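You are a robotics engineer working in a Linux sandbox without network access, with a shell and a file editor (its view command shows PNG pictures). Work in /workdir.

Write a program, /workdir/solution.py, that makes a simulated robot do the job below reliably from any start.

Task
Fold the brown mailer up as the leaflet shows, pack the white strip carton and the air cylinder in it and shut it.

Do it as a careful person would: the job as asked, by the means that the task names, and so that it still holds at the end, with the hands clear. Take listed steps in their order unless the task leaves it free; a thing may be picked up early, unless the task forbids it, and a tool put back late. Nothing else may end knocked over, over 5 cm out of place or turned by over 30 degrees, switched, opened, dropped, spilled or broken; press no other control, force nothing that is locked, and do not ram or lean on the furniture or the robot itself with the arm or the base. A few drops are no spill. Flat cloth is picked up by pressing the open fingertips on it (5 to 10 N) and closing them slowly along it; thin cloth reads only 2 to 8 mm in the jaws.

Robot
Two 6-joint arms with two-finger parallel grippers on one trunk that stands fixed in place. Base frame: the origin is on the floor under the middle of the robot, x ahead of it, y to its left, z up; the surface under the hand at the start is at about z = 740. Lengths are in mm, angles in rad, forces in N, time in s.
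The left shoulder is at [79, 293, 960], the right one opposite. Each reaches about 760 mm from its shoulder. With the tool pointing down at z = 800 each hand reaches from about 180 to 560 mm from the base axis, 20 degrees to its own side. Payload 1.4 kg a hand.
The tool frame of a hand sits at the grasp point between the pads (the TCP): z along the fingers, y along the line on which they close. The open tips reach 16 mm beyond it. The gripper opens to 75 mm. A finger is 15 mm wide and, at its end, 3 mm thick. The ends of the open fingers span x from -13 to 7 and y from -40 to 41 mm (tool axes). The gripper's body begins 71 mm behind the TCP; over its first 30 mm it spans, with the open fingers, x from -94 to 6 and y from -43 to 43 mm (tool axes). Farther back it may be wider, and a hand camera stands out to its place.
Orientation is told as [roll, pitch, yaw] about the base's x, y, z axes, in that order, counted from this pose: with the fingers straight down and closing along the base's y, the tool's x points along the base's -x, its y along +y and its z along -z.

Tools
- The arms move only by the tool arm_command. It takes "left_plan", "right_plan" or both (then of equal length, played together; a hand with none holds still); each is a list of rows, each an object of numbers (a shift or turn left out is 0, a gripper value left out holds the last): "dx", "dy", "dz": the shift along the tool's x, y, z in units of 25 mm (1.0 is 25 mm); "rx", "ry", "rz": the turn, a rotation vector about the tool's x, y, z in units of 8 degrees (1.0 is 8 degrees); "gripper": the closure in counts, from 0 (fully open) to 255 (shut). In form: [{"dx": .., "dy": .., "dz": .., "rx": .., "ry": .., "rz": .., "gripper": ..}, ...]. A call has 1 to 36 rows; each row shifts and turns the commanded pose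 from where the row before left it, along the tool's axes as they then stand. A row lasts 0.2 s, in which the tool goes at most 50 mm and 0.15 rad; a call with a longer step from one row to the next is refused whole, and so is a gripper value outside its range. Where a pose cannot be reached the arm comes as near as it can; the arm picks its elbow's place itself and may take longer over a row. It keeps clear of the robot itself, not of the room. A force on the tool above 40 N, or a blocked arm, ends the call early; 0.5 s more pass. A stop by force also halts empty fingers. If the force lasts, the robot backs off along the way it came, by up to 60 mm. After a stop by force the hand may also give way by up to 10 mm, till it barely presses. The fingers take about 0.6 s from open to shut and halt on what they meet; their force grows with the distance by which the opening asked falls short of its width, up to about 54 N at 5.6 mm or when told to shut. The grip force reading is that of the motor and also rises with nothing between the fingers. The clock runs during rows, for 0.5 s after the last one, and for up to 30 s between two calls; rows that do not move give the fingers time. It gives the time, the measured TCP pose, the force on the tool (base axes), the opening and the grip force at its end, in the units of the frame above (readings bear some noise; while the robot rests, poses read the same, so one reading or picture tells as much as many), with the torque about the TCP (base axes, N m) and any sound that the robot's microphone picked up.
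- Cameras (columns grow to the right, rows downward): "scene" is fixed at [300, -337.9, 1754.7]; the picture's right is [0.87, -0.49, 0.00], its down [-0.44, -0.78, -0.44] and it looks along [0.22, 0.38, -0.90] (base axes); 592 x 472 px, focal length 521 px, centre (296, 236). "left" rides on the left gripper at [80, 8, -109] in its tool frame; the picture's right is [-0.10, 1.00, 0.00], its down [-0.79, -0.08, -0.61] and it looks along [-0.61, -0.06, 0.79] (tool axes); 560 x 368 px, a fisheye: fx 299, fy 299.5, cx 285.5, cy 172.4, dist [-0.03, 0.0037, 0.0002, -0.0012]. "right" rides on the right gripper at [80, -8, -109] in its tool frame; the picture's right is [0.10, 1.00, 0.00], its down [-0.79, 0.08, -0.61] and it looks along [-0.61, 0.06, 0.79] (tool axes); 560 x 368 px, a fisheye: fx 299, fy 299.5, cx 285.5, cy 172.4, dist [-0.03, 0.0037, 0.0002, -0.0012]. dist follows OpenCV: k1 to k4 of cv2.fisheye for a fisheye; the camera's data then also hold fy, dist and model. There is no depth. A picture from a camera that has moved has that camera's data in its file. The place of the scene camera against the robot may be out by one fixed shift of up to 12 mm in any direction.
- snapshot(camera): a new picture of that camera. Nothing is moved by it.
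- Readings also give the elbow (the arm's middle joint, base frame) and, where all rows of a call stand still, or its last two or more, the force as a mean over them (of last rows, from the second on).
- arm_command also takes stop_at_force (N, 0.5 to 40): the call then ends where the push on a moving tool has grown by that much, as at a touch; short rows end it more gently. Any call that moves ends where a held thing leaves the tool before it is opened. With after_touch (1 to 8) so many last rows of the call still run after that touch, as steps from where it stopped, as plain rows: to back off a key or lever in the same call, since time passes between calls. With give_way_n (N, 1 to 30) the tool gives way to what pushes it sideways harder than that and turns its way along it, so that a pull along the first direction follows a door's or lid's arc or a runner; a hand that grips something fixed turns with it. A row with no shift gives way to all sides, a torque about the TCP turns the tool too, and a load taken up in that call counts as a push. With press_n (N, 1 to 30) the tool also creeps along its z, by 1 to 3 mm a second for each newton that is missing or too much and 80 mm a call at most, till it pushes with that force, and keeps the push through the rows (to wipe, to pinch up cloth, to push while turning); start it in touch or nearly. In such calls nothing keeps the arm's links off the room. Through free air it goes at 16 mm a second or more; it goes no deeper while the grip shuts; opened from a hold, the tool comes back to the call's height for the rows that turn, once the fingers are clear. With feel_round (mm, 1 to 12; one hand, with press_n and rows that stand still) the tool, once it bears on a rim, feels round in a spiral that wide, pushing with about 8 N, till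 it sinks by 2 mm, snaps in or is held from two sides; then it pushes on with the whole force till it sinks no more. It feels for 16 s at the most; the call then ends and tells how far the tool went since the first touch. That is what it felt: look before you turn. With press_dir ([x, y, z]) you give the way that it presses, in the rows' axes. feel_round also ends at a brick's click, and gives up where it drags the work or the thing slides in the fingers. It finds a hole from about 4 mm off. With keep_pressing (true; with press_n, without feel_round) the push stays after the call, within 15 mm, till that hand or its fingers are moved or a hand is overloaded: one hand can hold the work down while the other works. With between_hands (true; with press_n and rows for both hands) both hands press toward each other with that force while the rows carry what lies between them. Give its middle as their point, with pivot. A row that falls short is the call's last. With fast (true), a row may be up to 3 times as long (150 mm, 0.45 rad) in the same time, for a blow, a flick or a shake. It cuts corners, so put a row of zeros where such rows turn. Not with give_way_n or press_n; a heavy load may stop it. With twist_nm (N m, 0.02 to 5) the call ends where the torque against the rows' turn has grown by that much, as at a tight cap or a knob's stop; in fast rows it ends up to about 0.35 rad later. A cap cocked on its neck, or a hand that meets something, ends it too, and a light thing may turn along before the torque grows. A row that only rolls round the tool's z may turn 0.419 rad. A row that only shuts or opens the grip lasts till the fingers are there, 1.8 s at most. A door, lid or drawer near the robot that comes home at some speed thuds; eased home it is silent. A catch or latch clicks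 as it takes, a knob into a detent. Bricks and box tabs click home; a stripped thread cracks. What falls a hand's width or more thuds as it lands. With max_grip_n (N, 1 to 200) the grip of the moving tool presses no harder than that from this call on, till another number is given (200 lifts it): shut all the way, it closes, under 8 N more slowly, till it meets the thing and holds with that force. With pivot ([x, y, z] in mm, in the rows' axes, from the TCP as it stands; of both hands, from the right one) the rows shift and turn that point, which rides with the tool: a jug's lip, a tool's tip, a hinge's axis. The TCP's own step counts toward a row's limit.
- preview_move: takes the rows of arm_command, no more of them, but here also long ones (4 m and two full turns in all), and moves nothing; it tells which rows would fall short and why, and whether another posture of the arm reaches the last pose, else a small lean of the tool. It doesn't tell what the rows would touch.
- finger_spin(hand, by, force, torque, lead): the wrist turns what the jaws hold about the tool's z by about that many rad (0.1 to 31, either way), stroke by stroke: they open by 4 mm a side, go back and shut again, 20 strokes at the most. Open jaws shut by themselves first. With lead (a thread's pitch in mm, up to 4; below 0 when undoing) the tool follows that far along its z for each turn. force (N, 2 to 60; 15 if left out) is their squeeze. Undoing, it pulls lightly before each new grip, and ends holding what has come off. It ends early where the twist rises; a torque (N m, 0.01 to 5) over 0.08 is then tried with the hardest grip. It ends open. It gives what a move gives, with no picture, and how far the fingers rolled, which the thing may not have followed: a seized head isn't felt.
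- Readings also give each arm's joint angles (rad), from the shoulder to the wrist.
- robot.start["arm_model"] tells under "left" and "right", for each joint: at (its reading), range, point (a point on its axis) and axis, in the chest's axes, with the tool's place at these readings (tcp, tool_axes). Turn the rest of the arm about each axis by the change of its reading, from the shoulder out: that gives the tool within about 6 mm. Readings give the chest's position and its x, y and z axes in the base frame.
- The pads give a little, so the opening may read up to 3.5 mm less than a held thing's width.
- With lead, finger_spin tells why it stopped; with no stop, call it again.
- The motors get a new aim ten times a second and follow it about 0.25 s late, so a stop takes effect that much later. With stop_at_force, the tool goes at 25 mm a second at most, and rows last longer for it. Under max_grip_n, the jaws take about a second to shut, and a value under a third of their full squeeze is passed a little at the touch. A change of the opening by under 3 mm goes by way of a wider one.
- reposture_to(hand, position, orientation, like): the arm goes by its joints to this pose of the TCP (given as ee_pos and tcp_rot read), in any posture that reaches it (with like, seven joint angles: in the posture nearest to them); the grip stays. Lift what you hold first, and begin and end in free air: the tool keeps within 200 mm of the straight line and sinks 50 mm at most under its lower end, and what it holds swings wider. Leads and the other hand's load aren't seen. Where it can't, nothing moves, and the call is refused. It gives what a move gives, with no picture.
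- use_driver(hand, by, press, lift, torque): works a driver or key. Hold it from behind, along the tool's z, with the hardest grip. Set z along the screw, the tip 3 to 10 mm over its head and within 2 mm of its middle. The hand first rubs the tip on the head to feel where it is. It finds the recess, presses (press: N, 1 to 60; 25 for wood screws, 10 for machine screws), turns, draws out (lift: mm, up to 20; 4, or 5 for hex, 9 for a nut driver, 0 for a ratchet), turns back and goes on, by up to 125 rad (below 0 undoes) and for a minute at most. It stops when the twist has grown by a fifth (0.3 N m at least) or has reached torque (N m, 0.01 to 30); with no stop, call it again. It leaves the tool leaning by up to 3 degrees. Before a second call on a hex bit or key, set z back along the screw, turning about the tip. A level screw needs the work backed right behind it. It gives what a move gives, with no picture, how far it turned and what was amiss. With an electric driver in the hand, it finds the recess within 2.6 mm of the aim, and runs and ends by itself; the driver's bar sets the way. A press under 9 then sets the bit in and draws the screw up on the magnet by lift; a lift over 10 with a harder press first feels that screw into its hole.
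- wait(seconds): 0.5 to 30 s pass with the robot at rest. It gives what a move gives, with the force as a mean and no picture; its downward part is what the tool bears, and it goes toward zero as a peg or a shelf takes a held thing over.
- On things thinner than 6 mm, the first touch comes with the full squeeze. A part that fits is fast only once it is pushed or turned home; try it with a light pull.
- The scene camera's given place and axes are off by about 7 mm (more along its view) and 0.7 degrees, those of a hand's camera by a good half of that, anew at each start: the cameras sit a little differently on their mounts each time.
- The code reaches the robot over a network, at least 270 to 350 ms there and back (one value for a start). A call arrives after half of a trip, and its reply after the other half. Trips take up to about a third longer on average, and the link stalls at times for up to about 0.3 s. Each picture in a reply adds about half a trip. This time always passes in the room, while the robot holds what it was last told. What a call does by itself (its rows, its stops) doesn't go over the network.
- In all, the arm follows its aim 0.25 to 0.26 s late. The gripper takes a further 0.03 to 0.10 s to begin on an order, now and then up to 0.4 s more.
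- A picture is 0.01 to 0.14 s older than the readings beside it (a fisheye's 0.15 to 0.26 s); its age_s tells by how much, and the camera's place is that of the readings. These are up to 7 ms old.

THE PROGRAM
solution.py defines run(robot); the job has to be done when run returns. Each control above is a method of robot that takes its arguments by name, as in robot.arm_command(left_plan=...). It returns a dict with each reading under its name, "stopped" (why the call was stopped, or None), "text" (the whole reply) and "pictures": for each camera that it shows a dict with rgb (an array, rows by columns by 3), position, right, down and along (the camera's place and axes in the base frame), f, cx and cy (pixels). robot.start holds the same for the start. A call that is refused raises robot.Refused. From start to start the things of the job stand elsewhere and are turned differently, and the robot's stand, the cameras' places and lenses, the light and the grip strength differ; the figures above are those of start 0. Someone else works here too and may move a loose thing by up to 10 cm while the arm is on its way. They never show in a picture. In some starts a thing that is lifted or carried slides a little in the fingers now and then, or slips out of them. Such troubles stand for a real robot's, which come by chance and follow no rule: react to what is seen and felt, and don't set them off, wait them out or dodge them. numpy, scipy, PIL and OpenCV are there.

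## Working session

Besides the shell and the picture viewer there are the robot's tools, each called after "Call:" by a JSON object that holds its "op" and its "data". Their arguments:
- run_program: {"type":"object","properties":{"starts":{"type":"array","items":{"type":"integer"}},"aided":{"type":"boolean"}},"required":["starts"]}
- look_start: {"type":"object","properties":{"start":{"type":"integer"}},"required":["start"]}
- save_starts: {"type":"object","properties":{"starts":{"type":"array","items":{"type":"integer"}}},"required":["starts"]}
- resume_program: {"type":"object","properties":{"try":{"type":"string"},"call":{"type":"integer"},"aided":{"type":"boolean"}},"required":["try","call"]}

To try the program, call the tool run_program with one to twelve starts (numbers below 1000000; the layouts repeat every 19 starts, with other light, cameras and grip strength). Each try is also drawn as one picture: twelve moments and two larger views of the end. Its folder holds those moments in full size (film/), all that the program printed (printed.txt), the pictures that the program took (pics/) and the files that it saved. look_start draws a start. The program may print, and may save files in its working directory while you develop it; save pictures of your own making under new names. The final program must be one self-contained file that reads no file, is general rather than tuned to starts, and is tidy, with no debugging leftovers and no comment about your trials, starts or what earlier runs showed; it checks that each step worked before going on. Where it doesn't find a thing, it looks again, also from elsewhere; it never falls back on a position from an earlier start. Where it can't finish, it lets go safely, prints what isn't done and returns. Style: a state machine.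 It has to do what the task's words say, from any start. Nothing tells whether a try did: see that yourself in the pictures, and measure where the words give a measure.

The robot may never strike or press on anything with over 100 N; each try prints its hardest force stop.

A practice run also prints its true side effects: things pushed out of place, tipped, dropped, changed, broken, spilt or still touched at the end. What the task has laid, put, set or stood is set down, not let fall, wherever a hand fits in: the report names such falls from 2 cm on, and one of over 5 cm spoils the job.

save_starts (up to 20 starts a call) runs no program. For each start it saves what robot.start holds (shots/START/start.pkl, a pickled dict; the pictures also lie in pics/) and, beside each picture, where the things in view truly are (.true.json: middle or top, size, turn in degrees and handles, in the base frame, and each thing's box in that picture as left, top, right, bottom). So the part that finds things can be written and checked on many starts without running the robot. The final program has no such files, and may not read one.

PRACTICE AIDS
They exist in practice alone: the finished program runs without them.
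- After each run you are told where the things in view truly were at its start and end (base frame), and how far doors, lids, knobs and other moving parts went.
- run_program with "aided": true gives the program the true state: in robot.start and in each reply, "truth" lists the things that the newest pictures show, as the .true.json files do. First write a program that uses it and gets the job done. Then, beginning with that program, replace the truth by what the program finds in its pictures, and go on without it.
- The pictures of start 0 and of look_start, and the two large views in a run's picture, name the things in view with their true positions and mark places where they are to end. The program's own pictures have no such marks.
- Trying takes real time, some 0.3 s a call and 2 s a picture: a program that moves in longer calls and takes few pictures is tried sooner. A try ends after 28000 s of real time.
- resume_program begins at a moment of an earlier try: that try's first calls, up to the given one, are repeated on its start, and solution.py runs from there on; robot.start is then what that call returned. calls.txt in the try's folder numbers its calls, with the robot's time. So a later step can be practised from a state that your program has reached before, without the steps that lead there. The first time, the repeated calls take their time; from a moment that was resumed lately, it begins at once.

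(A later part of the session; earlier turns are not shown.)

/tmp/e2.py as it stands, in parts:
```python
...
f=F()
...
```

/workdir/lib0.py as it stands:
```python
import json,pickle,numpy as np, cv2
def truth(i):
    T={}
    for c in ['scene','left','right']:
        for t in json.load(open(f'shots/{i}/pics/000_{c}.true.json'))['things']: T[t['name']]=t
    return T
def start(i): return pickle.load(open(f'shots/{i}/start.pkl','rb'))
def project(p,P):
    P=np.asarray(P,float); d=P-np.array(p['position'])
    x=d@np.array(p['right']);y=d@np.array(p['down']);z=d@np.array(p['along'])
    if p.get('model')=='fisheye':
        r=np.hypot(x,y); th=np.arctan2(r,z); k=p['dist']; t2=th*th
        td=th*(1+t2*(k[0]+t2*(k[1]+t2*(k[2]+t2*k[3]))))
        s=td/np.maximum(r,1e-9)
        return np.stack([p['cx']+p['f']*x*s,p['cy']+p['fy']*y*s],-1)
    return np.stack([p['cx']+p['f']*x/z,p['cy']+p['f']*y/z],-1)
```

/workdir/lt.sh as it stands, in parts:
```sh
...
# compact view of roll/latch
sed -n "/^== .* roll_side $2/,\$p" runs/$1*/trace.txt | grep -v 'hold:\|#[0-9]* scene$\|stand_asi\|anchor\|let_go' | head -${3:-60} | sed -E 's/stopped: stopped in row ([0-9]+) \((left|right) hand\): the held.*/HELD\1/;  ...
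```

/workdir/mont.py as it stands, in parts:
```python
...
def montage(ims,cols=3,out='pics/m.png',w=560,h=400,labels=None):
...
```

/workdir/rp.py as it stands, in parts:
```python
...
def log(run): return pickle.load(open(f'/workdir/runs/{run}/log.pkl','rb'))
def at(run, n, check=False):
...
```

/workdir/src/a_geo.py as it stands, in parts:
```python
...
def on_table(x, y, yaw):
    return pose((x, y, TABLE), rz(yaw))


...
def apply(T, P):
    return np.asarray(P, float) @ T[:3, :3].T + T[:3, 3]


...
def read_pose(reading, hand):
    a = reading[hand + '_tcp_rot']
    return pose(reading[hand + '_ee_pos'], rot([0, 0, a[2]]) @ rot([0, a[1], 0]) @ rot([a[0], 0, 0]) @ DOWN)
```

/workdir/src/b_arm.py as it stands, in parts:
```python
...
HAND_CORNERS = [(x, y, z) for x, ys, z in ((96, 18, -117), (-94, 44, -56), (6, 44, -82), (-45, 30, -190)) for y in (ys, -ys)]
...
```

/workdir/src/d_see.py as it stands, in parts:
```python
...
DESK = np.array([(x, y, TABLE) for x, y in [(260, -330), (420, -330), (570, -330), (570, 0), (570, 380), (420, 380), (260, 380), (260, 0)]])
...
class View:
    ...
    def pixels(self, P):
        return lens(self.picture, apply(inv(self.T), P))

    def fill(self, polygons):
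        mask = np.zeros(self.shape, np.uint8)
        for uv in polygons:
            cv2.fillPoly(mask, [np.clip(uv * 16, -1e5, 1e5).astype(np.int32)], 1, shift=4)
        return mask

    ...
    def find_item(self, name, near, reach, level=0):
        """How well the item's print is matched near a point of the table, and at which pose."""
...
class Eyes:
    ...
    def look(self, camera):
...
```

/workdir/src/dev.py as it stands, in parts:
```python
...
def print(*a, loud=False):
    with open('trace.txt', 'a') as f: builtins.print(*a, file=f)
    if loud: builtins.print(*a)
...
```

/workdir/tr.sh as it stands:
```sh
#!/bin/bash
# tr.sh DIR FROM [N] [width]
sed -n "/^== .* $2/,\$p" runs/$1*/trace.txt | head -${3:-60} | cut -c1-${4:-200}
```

View /workdir/pics/m.png

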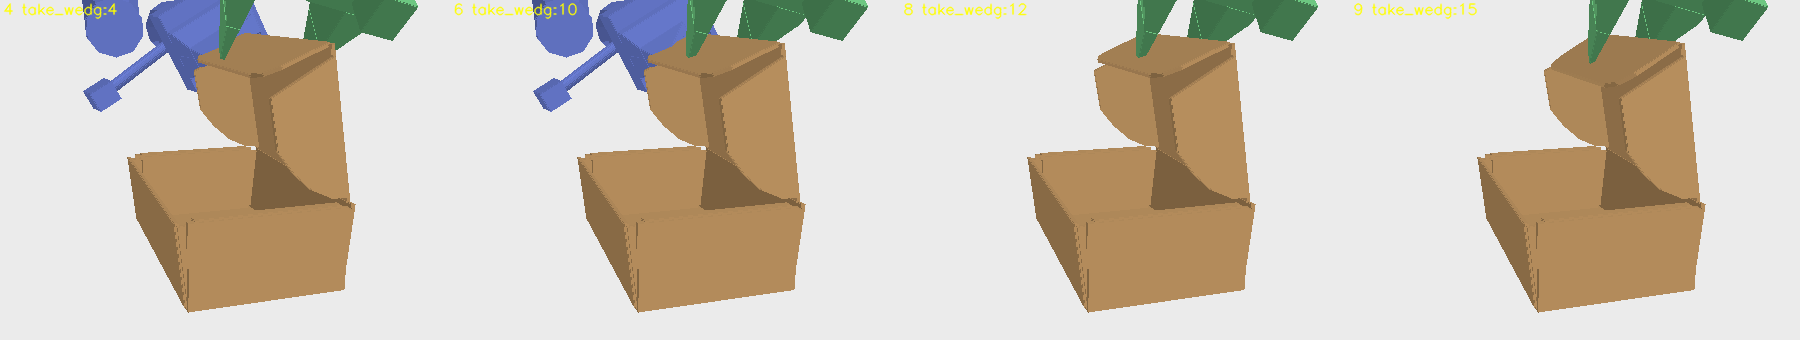

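```bash
cd /workdir && for s in 38 40 43 44 45 46 50 51 52; do echo -n "$s: "; sed -n '/^== .* wing left/,/^== .* tuck/p' runs/058_start$s/trace.txt | grep -E "^[0-9]+ (wing|rise)" | grep -oE "[LR]w=[0-9]+" | tr '\n' ' '; echo; done; ./tr.sh 058_start43 "wing left" 24 150 | sed 's/ [LR][FB]e=[0-9]*//g'
```

```text
38: Lw=1 Lw=61 Lw=84 Lw=103 Lw=115 Lw=128 Lw=137 Lw=81 Rw=63 Rw=83 Rw=100 Rw=116 Rw=128 Rw=137 Rw=80 Lw=81 
40: Lw=1 Lw=56 Lw=80 Lw=98 Lw=116 Lw=127 Lw=136 Lw=137 Lw=81 Rw=60 Rw=81 Rw=100 Rw=114 Rw=130 Rw=139 Rw=82 Lw=81 
43: Lw=1 Lw=60 Lw=84 Lw=103 Lw=117 Lw=129 Lw=138 Lw=81 Rw=64 Rw=84 Rw=102 Rw=115 Rw=128 Rw=138 Rw=81 Lw=81 
44: Lw=1 Lw=60 Lw=82 Lw=101 Lw=117 Lw=131 Lw=149 Lw=140 Lw=80 Rw=61 Rw=83 Rw=98 Rw=116 Rw=128 Rw=139 Rw=136 Rw=80 Lw=80 
45: Lw=1 Lw=59 Lw=83 Lw=100 Lw=117 Lw=129 Lw=137 Lw=81 Rw=62 Rw=83 Rw=101 Rw=117 Rw=128 Rw=138 Rw=81 Lw=81 
46: Lw=1 Lw=54 Lw=79 Lw=103 Lw=123 Lw=132 Lw=141 Lw=84 Rw=60 Rw=83 Rw=101 Rw=118 Rw=130 Rw=140 Rw=83 Lw=84 
50: Lw=6 Lw=62 Lw=84 Lw=104 Lw=120 Lw=132 Lw=138 Lw=139 Lw=82 Rw=62 Rw=84 Rw=100 Rw=115 Rw=128 Rw=135 Rw=136 Rw=80 Lw=82 
51: 
52: Lw=1 Lw=63 Lw=86 Lw=103 Lw=119 Lw=130 Lw=139 Lw=82 Rw=56 Rw=79 Rw=98 Rw=114 Rw=125 Rw=134 Rw=79 Lw=82 
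== 376 wing left t=957 02:23:34
377 anchor:6 left(-0.0,0.2,0.2) t=960.5
378 anchor:6 right(-0.1,1.2,-0.6) t=961.5
379 hold:3 r(-18,-1,36)d(2,-2,2)F(-2,-2,2)w0 M(398,20,0.2) B=84 F=83 lid=7
380 hold:4 r(-18,-1,22)d(-3,-7,-4)F(0,1,18)w0
381 wing:12 l(88,131,114)d(-0,1,-4)F(4,3,-0)w30 Li=101 Lw=1
382 wing:14 l(30,109,113)d(3,2,-2)F(4,3,-2)w55 B=85 Lw=60
383 wing:16 l(26,95,113)d(3,2,-3)F(2,2,-2)w52 Lw=84
384 wing:16 l(24,84,115)d(6,3,-3)F(2,3,-1)w42 Lw=103 lid=9
385 wing:16 l(24,73,116)d(4,4,-4)F(5,3,-3)w40 Lw=117 lid=8
386 wing:16 l(30,63,117)d(2,6,-4)F(-0,2,1)w34 Lw=129 lid=6
387 wing:17 l(40,62,114)d(-1,4,-1)F(-2,1,0)w29 Lw=138 lid=5
388 wing:18
389 wing:20 l(35,149,113)d(1,-2,1)F(-2,-1,1)w60 M(398,20,0.0) Lw=81
390 rise:7 l(-45,200,130)d(-1,-1,0)F(-1,1,0)w60 r(-45,-200,130)d(1,1,-2)F(1,0,0)w0 Lo=90
391 see:3 #44 scene
   see 0.93 9486 M(395,18,0.2) err(0.1,-0.7,0.6)
   see 0.83 8783 M(395,18,0.1) err(0.1,-0.8,0.5)
   see 0.95 9470 M(395,18,0.2) err(0.1,-0.9,0.6) Lw=81/81 B=85/? F=84/?
== 391 wing left t=999 02:24:29
== 391 wing right t=999 02:24:29
392 anchor:6 left(-0.5,0.0,-0.0) t=1005.2
393 anchor:6 right(0.9,0.7,-1.2) t=1006.2
394 hold:3 l(-18,1,36)d(-1,2,2)F(0,1,2)w0 M(398,20,0.2) B=85 F=83 lid=6
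```

```bash
cd /workdir && for s in 43 46 51; do echo "## $s"; sed -n '/^== .* roll_side left/,/^== .* crease_side right/p' runs/058_start$s/trace.txt | grep -E "^[0-9]+ (latch|roll_side:2[6-9])" | sed 's/ [LR][FB]e=[0-9]*//g; s/stopped: stopped/STOP/' | head -19 | cut -c1-130; done;  echo "## 43 right"; sed -n '/^== .* roll_side right/,/^== .* pack/p' runs/058_start43/trace.txt | grep -E "^[0-9]+ (latch|roll_side:2[6-9])" | sed 's/ [LR][FB]e=[0-9]*//g; s/stopped: stopped/STOP/' | cut -c1-130
```

```text
## 43
258 latch:5 l(-38,100,92)d(-1,-3,0)F(-0,1,1)w17g17 M(387,9,0.2 t1 z1) Li=125 Lt=38
259 latch:6 l(-38,100,70)d(11,-8,13)F(-2,1,4)w11g14 M(405,1,0.5 t0 z1) B=81 Li=123 Lt=50
260 latch:9 l(-38,100,66)d(11,-7,14)F(-3,1,14)w10g9 M(405,1,0.5) F=82 Li=122 Lt=55
261 latch:9 l(-38,100,66)d(8,-7,3)F(2,-2,11)w10g6 M(404,2,0.5 t1 z2) B=82 Li=121 Lt=57
262 latch:9 l(-38,100,66)d(13,-9,9)F(1,0,0)w22 M(412,5,2.8 t0 z1) Li=117 Lt=46 STOP in row 2 (left hand): the held thing left the 
263 latch:9 l(-38,100,66)d(14,-8,10)F(-1,1,-0)w13 M(410,3,1.3 t0 z1) Li=120 Lt=55 STOP in row 3 (left hand): the held thing left t
264 latch:9 l(-38,100,66)d(6,-4,0)F(2,-1,16)w9g5 M(406,3,1.6 t0 z1) Li=119 Lt=61
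265 latch:9 l(-38,100,66)d(13,-8,7)F(0,1,1)w9g6 M(411,1,2.0 t2 z4) Li=117 Lt=63 STOP in row 5 (left hand): the arm was blocked (ha
266 latch:9 l(-38,100,66)d(13,-8,5)F(-1,1,7)w10g6 M(411,0,1.8 t2 z5) Li=115 Lt=65 STOP in row 10 (left hand): the arm was blocked;
267 latch:9 l(-38,100,66)d(13,-8,5)F(-1,1,7)w10 M(411,-1,1.6 t2 z5) B=83 F=83 Li=113 Lt=67 STOP in row 10 (left hand): the arm was
268 latch:9 l(-38,100,66)d(15,-8,5)F(-0,-0,7)w10 M(413,-1,1.6 t3 z6) Li=111 Lt=69 STOP in row 10 (left hand): the arm was blocked;
269 latch:9 l(-38,100,66)d(11,-7,5)F(0,2,9)w10 M(408,-0,1.2 t2 z6) Li=110 Lt=70 STOP in row 10 (left hand): the arm was blocked; t
270 latch:9 l(-38,100,66)d(11,-8,5)F(-1,1,5)w10 M(409,-0,1.8 t2 z5) Li=108 Lt=72 STOP in row 10 (left hand): the arm was blocked (
271 latch:9 l(-38,100,66)d(10,-8,4)F(-0,1,7)w10 M(408,-1,1.6 t2 z5) Li=102 Lt=78 STOP in row 10 (left hand): the arm was blocked; 
272 latch:9 l(-38,100,66)d(10,-9,4)F(-1,1,6)w10 M(409,-1,1.7 t3 z6) B=84 F=84 Li=100 Lt=80 STOP in row 10 (left hand): the arm was
273 latch:16 l(-38,100,75)d(-2,-1,-1)F(0,-0,-0)w10 M(389,9,-0.5)
274 latch:17 l(-38,100,75)d(-4,0,-3)F(0,-0,-1)w27 Lt=79
275 latch:18 l(-10,100,100)d(-7,3,-8)F(0,0,-1)w27
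## 46
217 latch:5 l(-38,100,92)d(4,-4,5)F(-0,0,0)w19g34 M(399,-2,-1.0 t4 z5) F=79 Li=119 Lt=41
218 latch:6 l(-38,100,70)d(12,-7,16)F(-2,2,6)w13g29 M(410,-7,0.0 t0 z1) B=80 F=80 Li=124 Lt=47
219 latch:9 l(-38,100,66)d(9,-4,9)F(-0,-0,0)w11g14 M(410,-4,0.8 t1 z2) B=81 F=81 Lt=52 STOP in row 5 (left hand): the force on the
247 latch:5 l(-38,100,92)d(2,-5,5)F(-1,-0,0)w18g31 M(409,-7,5.4 t2 z2) F=79 Li=116 Lt=44
248 latch:6 l(-38,100,70)d(13,-9,17)F(-1,1,6)w12g26 M(427,-12,7.2 t1 z2) B=80 F=80 Li=123 Lt=48
249 latch:9 l(-38,100,66)d(14,-9,19)F(-3,2,14)w11g15 M(429,-13,7.0) B=81 F=81 Li=122 Lt=52
250 latch:9 l(-38,100,66)d(13,-7,8)F(2,-1,10)w10g7 M(429,-12,7.2 t1 z2) Li=121 Lt=56
251 latch:9 l(-38,100,66)d(11,-6,5)F(1,0,17)w10g6 M(428,-12,7.4 t1 z2) B=82 F=82 Li=120 Lt=57
252 latch:9 l(-38,100,66)d(8,-4,1)F(-0,-1,24)w10g6 M(427,-13,6.8 t1 z3) Li=117 Lt=62
253 latch:9 l(-38,100,66)d(8,-3,0)F(1,1,24)w10g6 M(428,-13,6.9 t1 z3) Li=115 Lt=64
254 latch:9 l(-38,100,66)d(8,-4,1)F(1,-1,23)w10 M(427,-13,6.8 t2 z3) B=83 F=83 Li=111 Lt=68
255 latch:9 l(-38,100,66)d(14,-8,7)F(-1,-0,6)w12 M(431,-11,8.4 t0 z1) Lt=65 STOP in row 4 (left hand): the held thing left the too
256 latch:9 l(-38,100,66)d(15,-7,7)F(1,-2,-1)w9g6 M(436,-11,8.7 t2 z6) Lt=69 STOP in row 11 (left hand): the arm was blocked; the 
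257 latch:9 l(-38,100,66)d(17,-6,8)F(1,-0,0)w9g6 M(438,-8,8.9 t3 z7) Li=110 Lt=70 STOP in row 10 (left hand): the arm was blocked;
258 latch:9 l(-38,100,66)d(16,-3,8)F(0,-1,-0)w10 M(436,-3,9.2 t1 z2) Lt=69 STOP in row 10 (left hand): the arm was blocked; the co
259 latch:9 l(-38,100,66)d(6,2,1)F(4,0,24)w10g10 M(431,-5,8.2 t3 z3) Li=109 Lt=70
260 latch:9 l(-38,100,66)d(6,2,-0)F(3,1,25)w10g10 M(430,-5,8.1 t3 z3)
261 latch:9 l(-38,100,66)d(4,1,-0)F(2,1,27)w11g5 M(430,-6,7.5 t3 z4) Lt=69
262 latch:9 l(-38,100,66)d(4,1,-0)F(2,1,26)w10g28 M(430,-5,7.8 t3 z4)
## 51
219 latch:5 l(-38,100,92)d(1,-2,1)F(-0,1,0)w16g14 M(384,7,0.7 t1 z1) Li=124 Lt=41
220 latch:6 l(-38,100,70)d(13,-8,15)F(-1,1,5)w10g18 M(402,-2,1.6 t0 z1) B=81 Li=123 Lt=51
221 latch:9 l(-38,100,66)d(5,-4,6)F(-0,1,7)w10g10 M(398,3,2.6 t0 z1) Li=122 Lt=55
222 latch:9 l(-38,100,66)d(8,-4,7)F(0,1,-0)w10g7 M(400,3,2.6 t1 z1) B=82 Li=120 Lt=59 STOP in row 5 (left hand): the held thing le
223 latch:9 l(-38,100,66)d(5,-3,5)F(1,-0,13)w9g4 M(398,3,2.3 t0 z1) Li=119 Lt=60
224 latch:9 l(-38,100,66)d(2,-1,2)F(2,1,19)w9g5 Li=118 Lt=62
225 latch:9 l(-38,100,66)d(2,1,1)F(2,-0,23)w9g4 Li=115 Lt=65
226 latch:9 l(-38,100,66)d(2,1,1)F(3,-2,23)w9g5 B=83 F=83 Li=113 Lt=67
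227 latch:9 l(-38,100,66)d(2,-0,1)F(1,0,24)w10 M(397,3,1.8 t0 z1) Li=110 Lt=69
228 latch:9 l(-38,100,66)d(1,-0,0)F(2,-1,22)w10g4 M(397,3,1.6 t1 z1) Li=108 Lt=73
229 latch:9 l(-38,100,66)d(1,-0,0)F(3,-1,22)w10g5 M(397,3,1.8 t1 z2) Li=103 Lt=78
230 latch:9 l(-38,100,66)d(1,-1,-0)F(3,-1,23)w10 M(396,3,1.3 t1 z2) B=84 F=84 Li=98 Lt=81 heard: click, click heard: click, click
231 latch:16 l(-38,100,75)d(0,1,-2)F(1,-1,-1)w11 M(389,7,2.1) Li=99
232 latch:17 l(-38,100,75)d(-0,1,-2)F(1,0,-0)w29 Lt=80
233 latch:18 l(-10,100,100)d(-4,3,-4)F(1,-0,-2)w29
## 43 right
327 latch:5 r(-38,-100,92)d(1,0,2)F(1,3,0)w16g12 M(400,17,-1.3) Ri=129 Rt=34
328 latch:6 r(-38,-100,70)d(12,6,16)F(-0,-0,3)w11g12 M(416,26,-1.9 t0 z1) Lo=90 Ri=124 Rt=49
329 latch:9 r(-38,-100,66)d(11,7,14)F(-1,-1,10)w10g7 Ri=121 Rt=56
330 latch:9 r(-38,-100,66)d(12,5,8)F(-1,0,-0)w10g5 M(418,24,-2.7 t1 z2) Ri=120 Rt=59 STOP in row 5 (right hand): the held thing le
331 latch:9 r(-38,-100,66)d(9,3,6)F(2,1,14)w9 M(416,23,-2.3 t1 z2) Ri=119 Rt=61
332 latch:9 r(-38,-100,66)d(6,1,2)F(2,1,17)w9 M(416,23,-2.3 t1 z3) Ri=108 Rt=72
333 latch:9 r(-38,-100,66)d(5,-0,0)F(2,1,23)w10g4 M(416,23,-2.2 t2 z3) Ri=99 Rt=81 heard: click, click heard: click, click
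334 latch:16 r(-38,-100,75)d(2,0,-0)F(1,-0,0)w10g4 M(405,18,-1.8) Lw=1
335 latch:17 r(-38,-100,75)d(-3,-2,-3)F(0,-0,0)w28 Rt=80
336 latch:18 r(-10,-100,100)d(-3,-5,-6)F(0,0,-2)w28
```

```bash
cd /workdir && python3 - <<'E'
from lib0 import truth
for i in range(19):
    t=truth(i); f=lambda n: '(%4.0f,%4.0f,%4.0f)'%(*t[n]['centre'][:2],t[n]['yaw']) if n in t else '-'
    print(i,'blank',f('brown mailer'),'carton',f('white strip carton'),'cyl',f('air cylinder'), [(n[:9],*[round(v) for v in t[n]['centre'][:2]]) for n in t if not n.startswith('brown') and n not in('white strip carton','air cylinder') and 'centre' in t[n] and -520<t[n]['centre'][1]<-300 and t[n]['centre'][0]>450])
E
grep -h "item " runs/05[78]_start*/trace.txt | wc -l; for d in runs/05[78]_start*; do echo -n "${d:5}: "; grep "item " $d/trace.txt | awk '{print substr($2,1,2) $4}' | head -7 | tr '\n' ' '; echo; done
```

```text
0 blank ( 430,   6,-116) carton ( 627,-292, -51) cyl ( 553, 355, -72) [('green plu', 532, -478), ('red plug ', 532, -408)]
1 blank ( 396, -80,-123) carton ( 562,-358,  16) cyl ( 551, 249,  42) [('red plug ', 532, -508)]
2 blank ( 296, -91, -73) carton ( 532,-256,-169) cyl ( 354, 269, 126) []
3 blank ( 325, 156,-118) carton ( 496,-216, -76) cyl ( 275, 361, -19) []
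4 blank ( 255, -80,-103) carton ( 517,-266, -74) cyl ( 358, 289, -55) []
5 blank ( 429, -18,-124) carton ( 568,-300,  80) cyl ( 364, 274,  88) [('red plug ', 532, -508)]
6 blank ( 302, 124, -57) carton ( 429,-245,-133) cyl ( 419, 320, -64) []
7 blank ( 337,  41,-116) carton ( 551,-316, -77) cyl ( 547, 252,  75) []
8 blank ( 386, -60, -85) carton ( 686,-251,-177) cyl ( 616, 219,-121) [('red plug ', 532, -458)]
9 blank ( 433,  15, -61) carton ( 575,-217, 112) cyl ( 496, 403, 145) [('red plug ', 532, -408), ('green plu', 532, -478)]
10 blank ( 421,-210, -72) carton ( 613,-381,  14) cyl ( 569, 239, 120) []
11 blank ( 433, -60,-119) carton ( 460,-418, 128) cyl ( 467, 251,  15) []
12 blank ( 295, -13, -88) carton ( 498,-335, -36) cyl ( 407, 323,  85) []
13 blank ( 237,  -3, -84) carton ( 483,-280, -22) cyl ( 222, 322, -94) []
14 blank ( 404,   7,-117) carton ( 688,-392,  51) cyl ( 419, 340,-118) [('red plug ', 532, -508)]
15 blank ( 398,  80, -59) carton ( 493,-311,  63) cyl ( 455, 320,  66) [('red plug ', 482, -458)]
16 blank ( 349, -28, -73) carton ( 549,-312,-122) cyl ( 518, 346, -21) [('red plug ', 482, -508)]
17 blank ( 298, -78, -55) carton ( 450,-396, 138) cyl ( 353, 300, 133) []
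18 blank ( 398,  30,-109) carton ( 615,-351,  -3) cyl ( 395, 284,  98) []
380
057_start19: ca(628,-295,-52) cy(554,361,-73) ca(627,-294,-52) ca(619,-297,-52) cy(554,361,-73) ca(622,-299,-52) ca(611,-300,-52) 
057_start22: ca(483,-214,-77) cy(254,367,-18) ca(484,-215,-77) cy(357,349,156) cy(357,349,-24) 
057_start25: ca(421,-248,-133) cy(410,326,115) ca(422,-249,-133) cy(410,323,-64) ca(534,-314,-154) ca(435,14,-89) cy(540,369,-26) 
057_start27: ca(681,-247,-177) cy(614,232,60) cy(573,256,-163) cy(572,258,-163) ca(677,-250,-177) ca(434,22,-89) ca(419,90,-49) 
057_start28: ca(571,-220,112) cy(504,392,144) ca(574,-222,112) ca(583,-296,-154) ca(425,6,-90) cy(502,396,-36) cy(374,10,-90) 
057_start29: ca(608,-376,15) cy(568,233,120) ca(608,-376,15) cy(568,233,120) ca(608,-376,15) cy(568,233,120) ca(608,-376,15) 
057_start30: ca(457,-414,128) cy(459,250,15) cy(461,251,15) 
057_start32: ca(486,-276,-21) cy(225,333,-95) ca(485,-275,-23) ca(554,-307,24) ca(425,6,87) ca(423,9,87) ca(426,6,86) 
057_start34: ca(488,-314,63) cy(448,305,66) ca(489,-315,63) cy(447,306,66) 
057_start35: ca(547,-310,-123) cy(510,352,158) ca(546,-312,-122) ca(554,-318,-156) ca(433,13,-92) cy(508,355,158) cy(377,12,-92) 
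057_start36: ca(447,-399,137) cy(360,287,-47) cy(359,290,-47) ca(446,-400,137) ca(410,13,-90) cy(529,338,-26) cy(356,14,-90) 
057_start37: ca(609,-348,-3) cy(385,274,-82) cy(385,274,98) 
058_start38: ca(624,-285,-52) cy(549,370,108) ca(633,-290,-52) ca(577,-300,23) ca(421,10,90) cy(549,373,108) cy(617,309,-77) 
058_start39: ca(560,-348,17) cy(534,249,-137) ca(559,-350,17) cy(535,250,-137) ca(551,-358,0) ca(420,12,88) cy(531,336,-26) 
058_start40: ca(520,-250,-168) cy(347,262,-53) ca(519,-252,-168) cy(345,260,-53) cy(329,179,127) cy(329,181,127) ca(533,-314,-156) 
058_start42: ca(519,-260,-74) cy(351,301,-55) ca(520,-263,-73) cy(349,301,-55) ca(549,-315,24) ca(420,26,92) cy(529,338,-26) 
058_start43: ca(565,-301,78) cy(361,260,-92) ca(518,-270,32) ca(518,-270,33) cy(361,263,-92) cy(372,348,-95) cy(372,349,-95) 
058_start44: ca(417,-246,-133) cy(403,327,-64) ca(417,-246,-133) cy(406,324,-64) ca(532,-310,-154) ca(419,12,-87) cy(540,369,-26) 
058_start45: ca(542,-315,-77) cy(531,242,-104) ca(542,-319,-77) cy(533,241,-105) ca(624,-328,-24) ca(426,6,90) cy(560,320,-24) 
058_start46: ca(683,-241,-177) cy(615,237,60) cy(560,274,-173) cy(558,275,-173) ca(678,-244,-177) ca(394,21,-89) cy(533,334,-26) 
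058_start48: ca(616,-370,15) cy(572,238,-60) ca(500,-358,126) ca(616,-370,15) ca(509,-369,117) ca(616,-370,15) ca(509,-369,117) 
058_start50: ca(505,-333,-36) cy(410,311,-95) ca(505,-334,-36) cy(408,311,-95) ca(551,-317,24) ca(431,12,92) cy(531,337,-24) 
058_start51: ca(483,-276,-21) cy(221,334,-95) ca(483,-276,-23) ca(552,-311,24) ca(426,13,90) 
058_start52: ca(684,-385,52) cy(418,352,-119) cy(418,354,-119) ca(682,-385,50) ca(681,-384,50) ca(680,-383,48) ca(680,-383,48) 
```

```bash
cd /workdir && grep -n -E "fetch|TROUBLE" runs/058_start51/trace.txt | head -8 | cut -c1-260; python3 - <<'E'
from rp import *
L=log('058_start51')
k=[k for k,l in enumerate(L) if 'fetch' in l[0]][:3]
for n in k:
    r=L[n][1]; print(L[n][0],r['left_ee_pos'],r['left_tcp_rot'],r['left_joint angles'],r['left_elbow'],[ (a,b) for a,b in r.items() if 'reach' in a]); print(L[n][2]['asked']['left'].round(2))
    print(apply(read_pose(r,'left'),HAND_CORNERS).round())
E
```

```text
405:323 fetch:9 l(-152,291,89)d(9,-9,4)F(2,-1,-1)w0 M(396,21,4.5) F=83 lid=4 left hand out of reach, approached as far as the arm can: row 6 (row 6: the arm would meet the robot's body; short by 11.0 mm and 0.035 rad)
406:324 fetch:10 l(-152,291,31)d(7,-9,61)F(0,-0,-0)w0 left hand out of reach, approached as far as the arm can: row 1 (row 1: the arm would meet the robot's body; short by 33.0 mm and 0.035 rad)
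407:TROUBLE 324 pack cylinder a pose is out of the left arm's reach (row 1 (row 1: the arm would meet the robot's body; short by 3 [('pack', 1591), ('transfer', 1157), ('pick', 1107)]
423:337 fetch:9 l(-152,291,89)d(10,-7,3)F(0,0,0)w0 M(396,21,4.5) F=83 lid=4 left hand out of reach, approached as far as the arm can: row 6 (row 6: the arm would meet the robot's body; short by 10.0 mm and 0.035 rad)
424:338 fetch:10 l(-152,291,31)d(10,-6,61)F(-1,0,-0)w0 left hand out of reach, approached as far as the arm can: row 1 (row 1: the arm would meet the robot's body; short by 34.0 mm and 0.035 rad)
425:TROUBLE 338 pack cylinder a pose is out of the left arm's reach (row 1 (row 1: the arm would meet the robot's body; short by 3 [('pack', 1591), ('transfer', 1157), ('pick', 1107)]
441:351 fetch:9 l(-152,291,89)d(10,-8,4)F(1,-0,0)w0 M(396,21,4.5) F=83 lid=4 left hand out of reach, approached as far as the arm can: row 6 (row 6: the arm would meet the robot's body; short by 10.0 mm and 0.035 rad)
442:352 fetch:10 l(-152,291,31)d(9,-8,62)F(0,-1,0)w0 left hand out of reach, approached as far as the arm can: row 1 (row 1: the arm would meet the robot's body; short by 34.0 mm and 0.035 rad)
go 323 fetch:9 [227.9, 291.2, 852.3] [-0.007, 0.007, -0.019] [0.04, -0.082, 0.0, 2.44, 0.792, 1.564, 0.021] [60.8, 296.3, 1220.9] [('left hand out of reach, approached as far as the arm can', "row 6 (row 6: the arm would meet the robot's body; short by 11.0 mm and 0.035 rad)")]
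[[ -1.    0.   -0.  217.8]
 [  0.    1.    0.  298.6]
 [  0.    0.   -1.  848.6]
 [  0.    0.    0.    1. ]]
[[ 133.  312.  970.]
 [ 132.  276.  970.]
 [ 323.  334.  907.]
 [ 321.  246.  908.]
 [ 223.  336.  934.]
 [ 222.  248.  935.]
 [ 275.  322. 1042.]
 [ 274.  262. 1042.]]
go 324 fetch:10 [226.0, 291.1, 851.0] [-0.007, 0.01, -0.021] [0.042, -0.084, 0.0, 2.447, 0.789, 1.564, 0.021] [60.8, 296.3, 1220.9] [('left hand out of reach, approached as far as the arm can', "row 1 (row 1: the arm would meet the robot's body; short by 33.0 mm and 0.035 rad)")]
[[ -1.    0.   -0.  216.3]
 [  0.    1.    0.  298.6]
 [  0.    0.   -1.  790.3]
 [  0.    0.    0.    1. ]]
[[ 132.  312.  969.]
 [ 131.  276.  969.]
 [ 321.  333.  906.]
 [ 320.  246.  906.]
 [ 222.  336.  933.]
 [ 220.  248.  933.]
 [ 274.  321. 1040.]
 [ 272.  261. 1041.]]
go 337 fetch:9 [228.0, 293.1, 851.5] [-0.003, 0.005, -0.017] [0.033, -0.082, 0.0, 2.442, 0.787, 1.567, 0.014] [59.8, 299.3, 1221.9] [('left hand out of reach, approached as far as the arm can', "row 6 (row 6: the arm would meet the robot's body; short by 10.0 mm and 0.035 rad)")]
[[ -1.    0.   -0.  217.8]
 [  0.    1.    0.  298.6]
 [  0.    0.   -1.  848.6]
 [  0.    0.    0.    1. ]]
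[[ 133.  313.  969.]
 [ 132.  277.  969.]
 [ 323.  336.  907.]
 [ 322.  248.  907.]
 [ 223.  337.  933.]
 [ 222.  249.  934.]
 [ 274.  323. 1041.]
 [ 273.  263. 1041.]]
```

```bash
cd /workdir && python3 - <<'E'
from rp import *
from mont import montage
L=log('058_start48'); sn=[k for k,l in enumerate(L) if l[0].startswith('snap')]
k=sn[17]; j=at('058_start48',k); cam=list(L[k][1]['pictures'])[0]; print(L[k][0],cam)
v=j.eyes.look(cam); rgb=v.picture['rgb']
d=(v.fill([v.pixels(DESK)])>0); print(d.sum(), np.median(rgb.reshape(-1,3),0), v.picture['rgb'][100,280]/(v.rgb[100,280]-.04))
print(v.find_item('carton',j.items.get('carton',on_table(616,-370,15))[:3,3],110)[0])
im=rgb.copy(); im[d]=im[d]*.6
montage([rgb,im,np.clip(v.rgb*180,0,255).astype(np.uint8)],3,w=560,h=368,labels=['raw','desk','balanced'])
E
```

```text
snap 45 look_at:2 right
20109 [135. 138. 139.] [126.3 110.4  86.5]
0.44122499227523804
```

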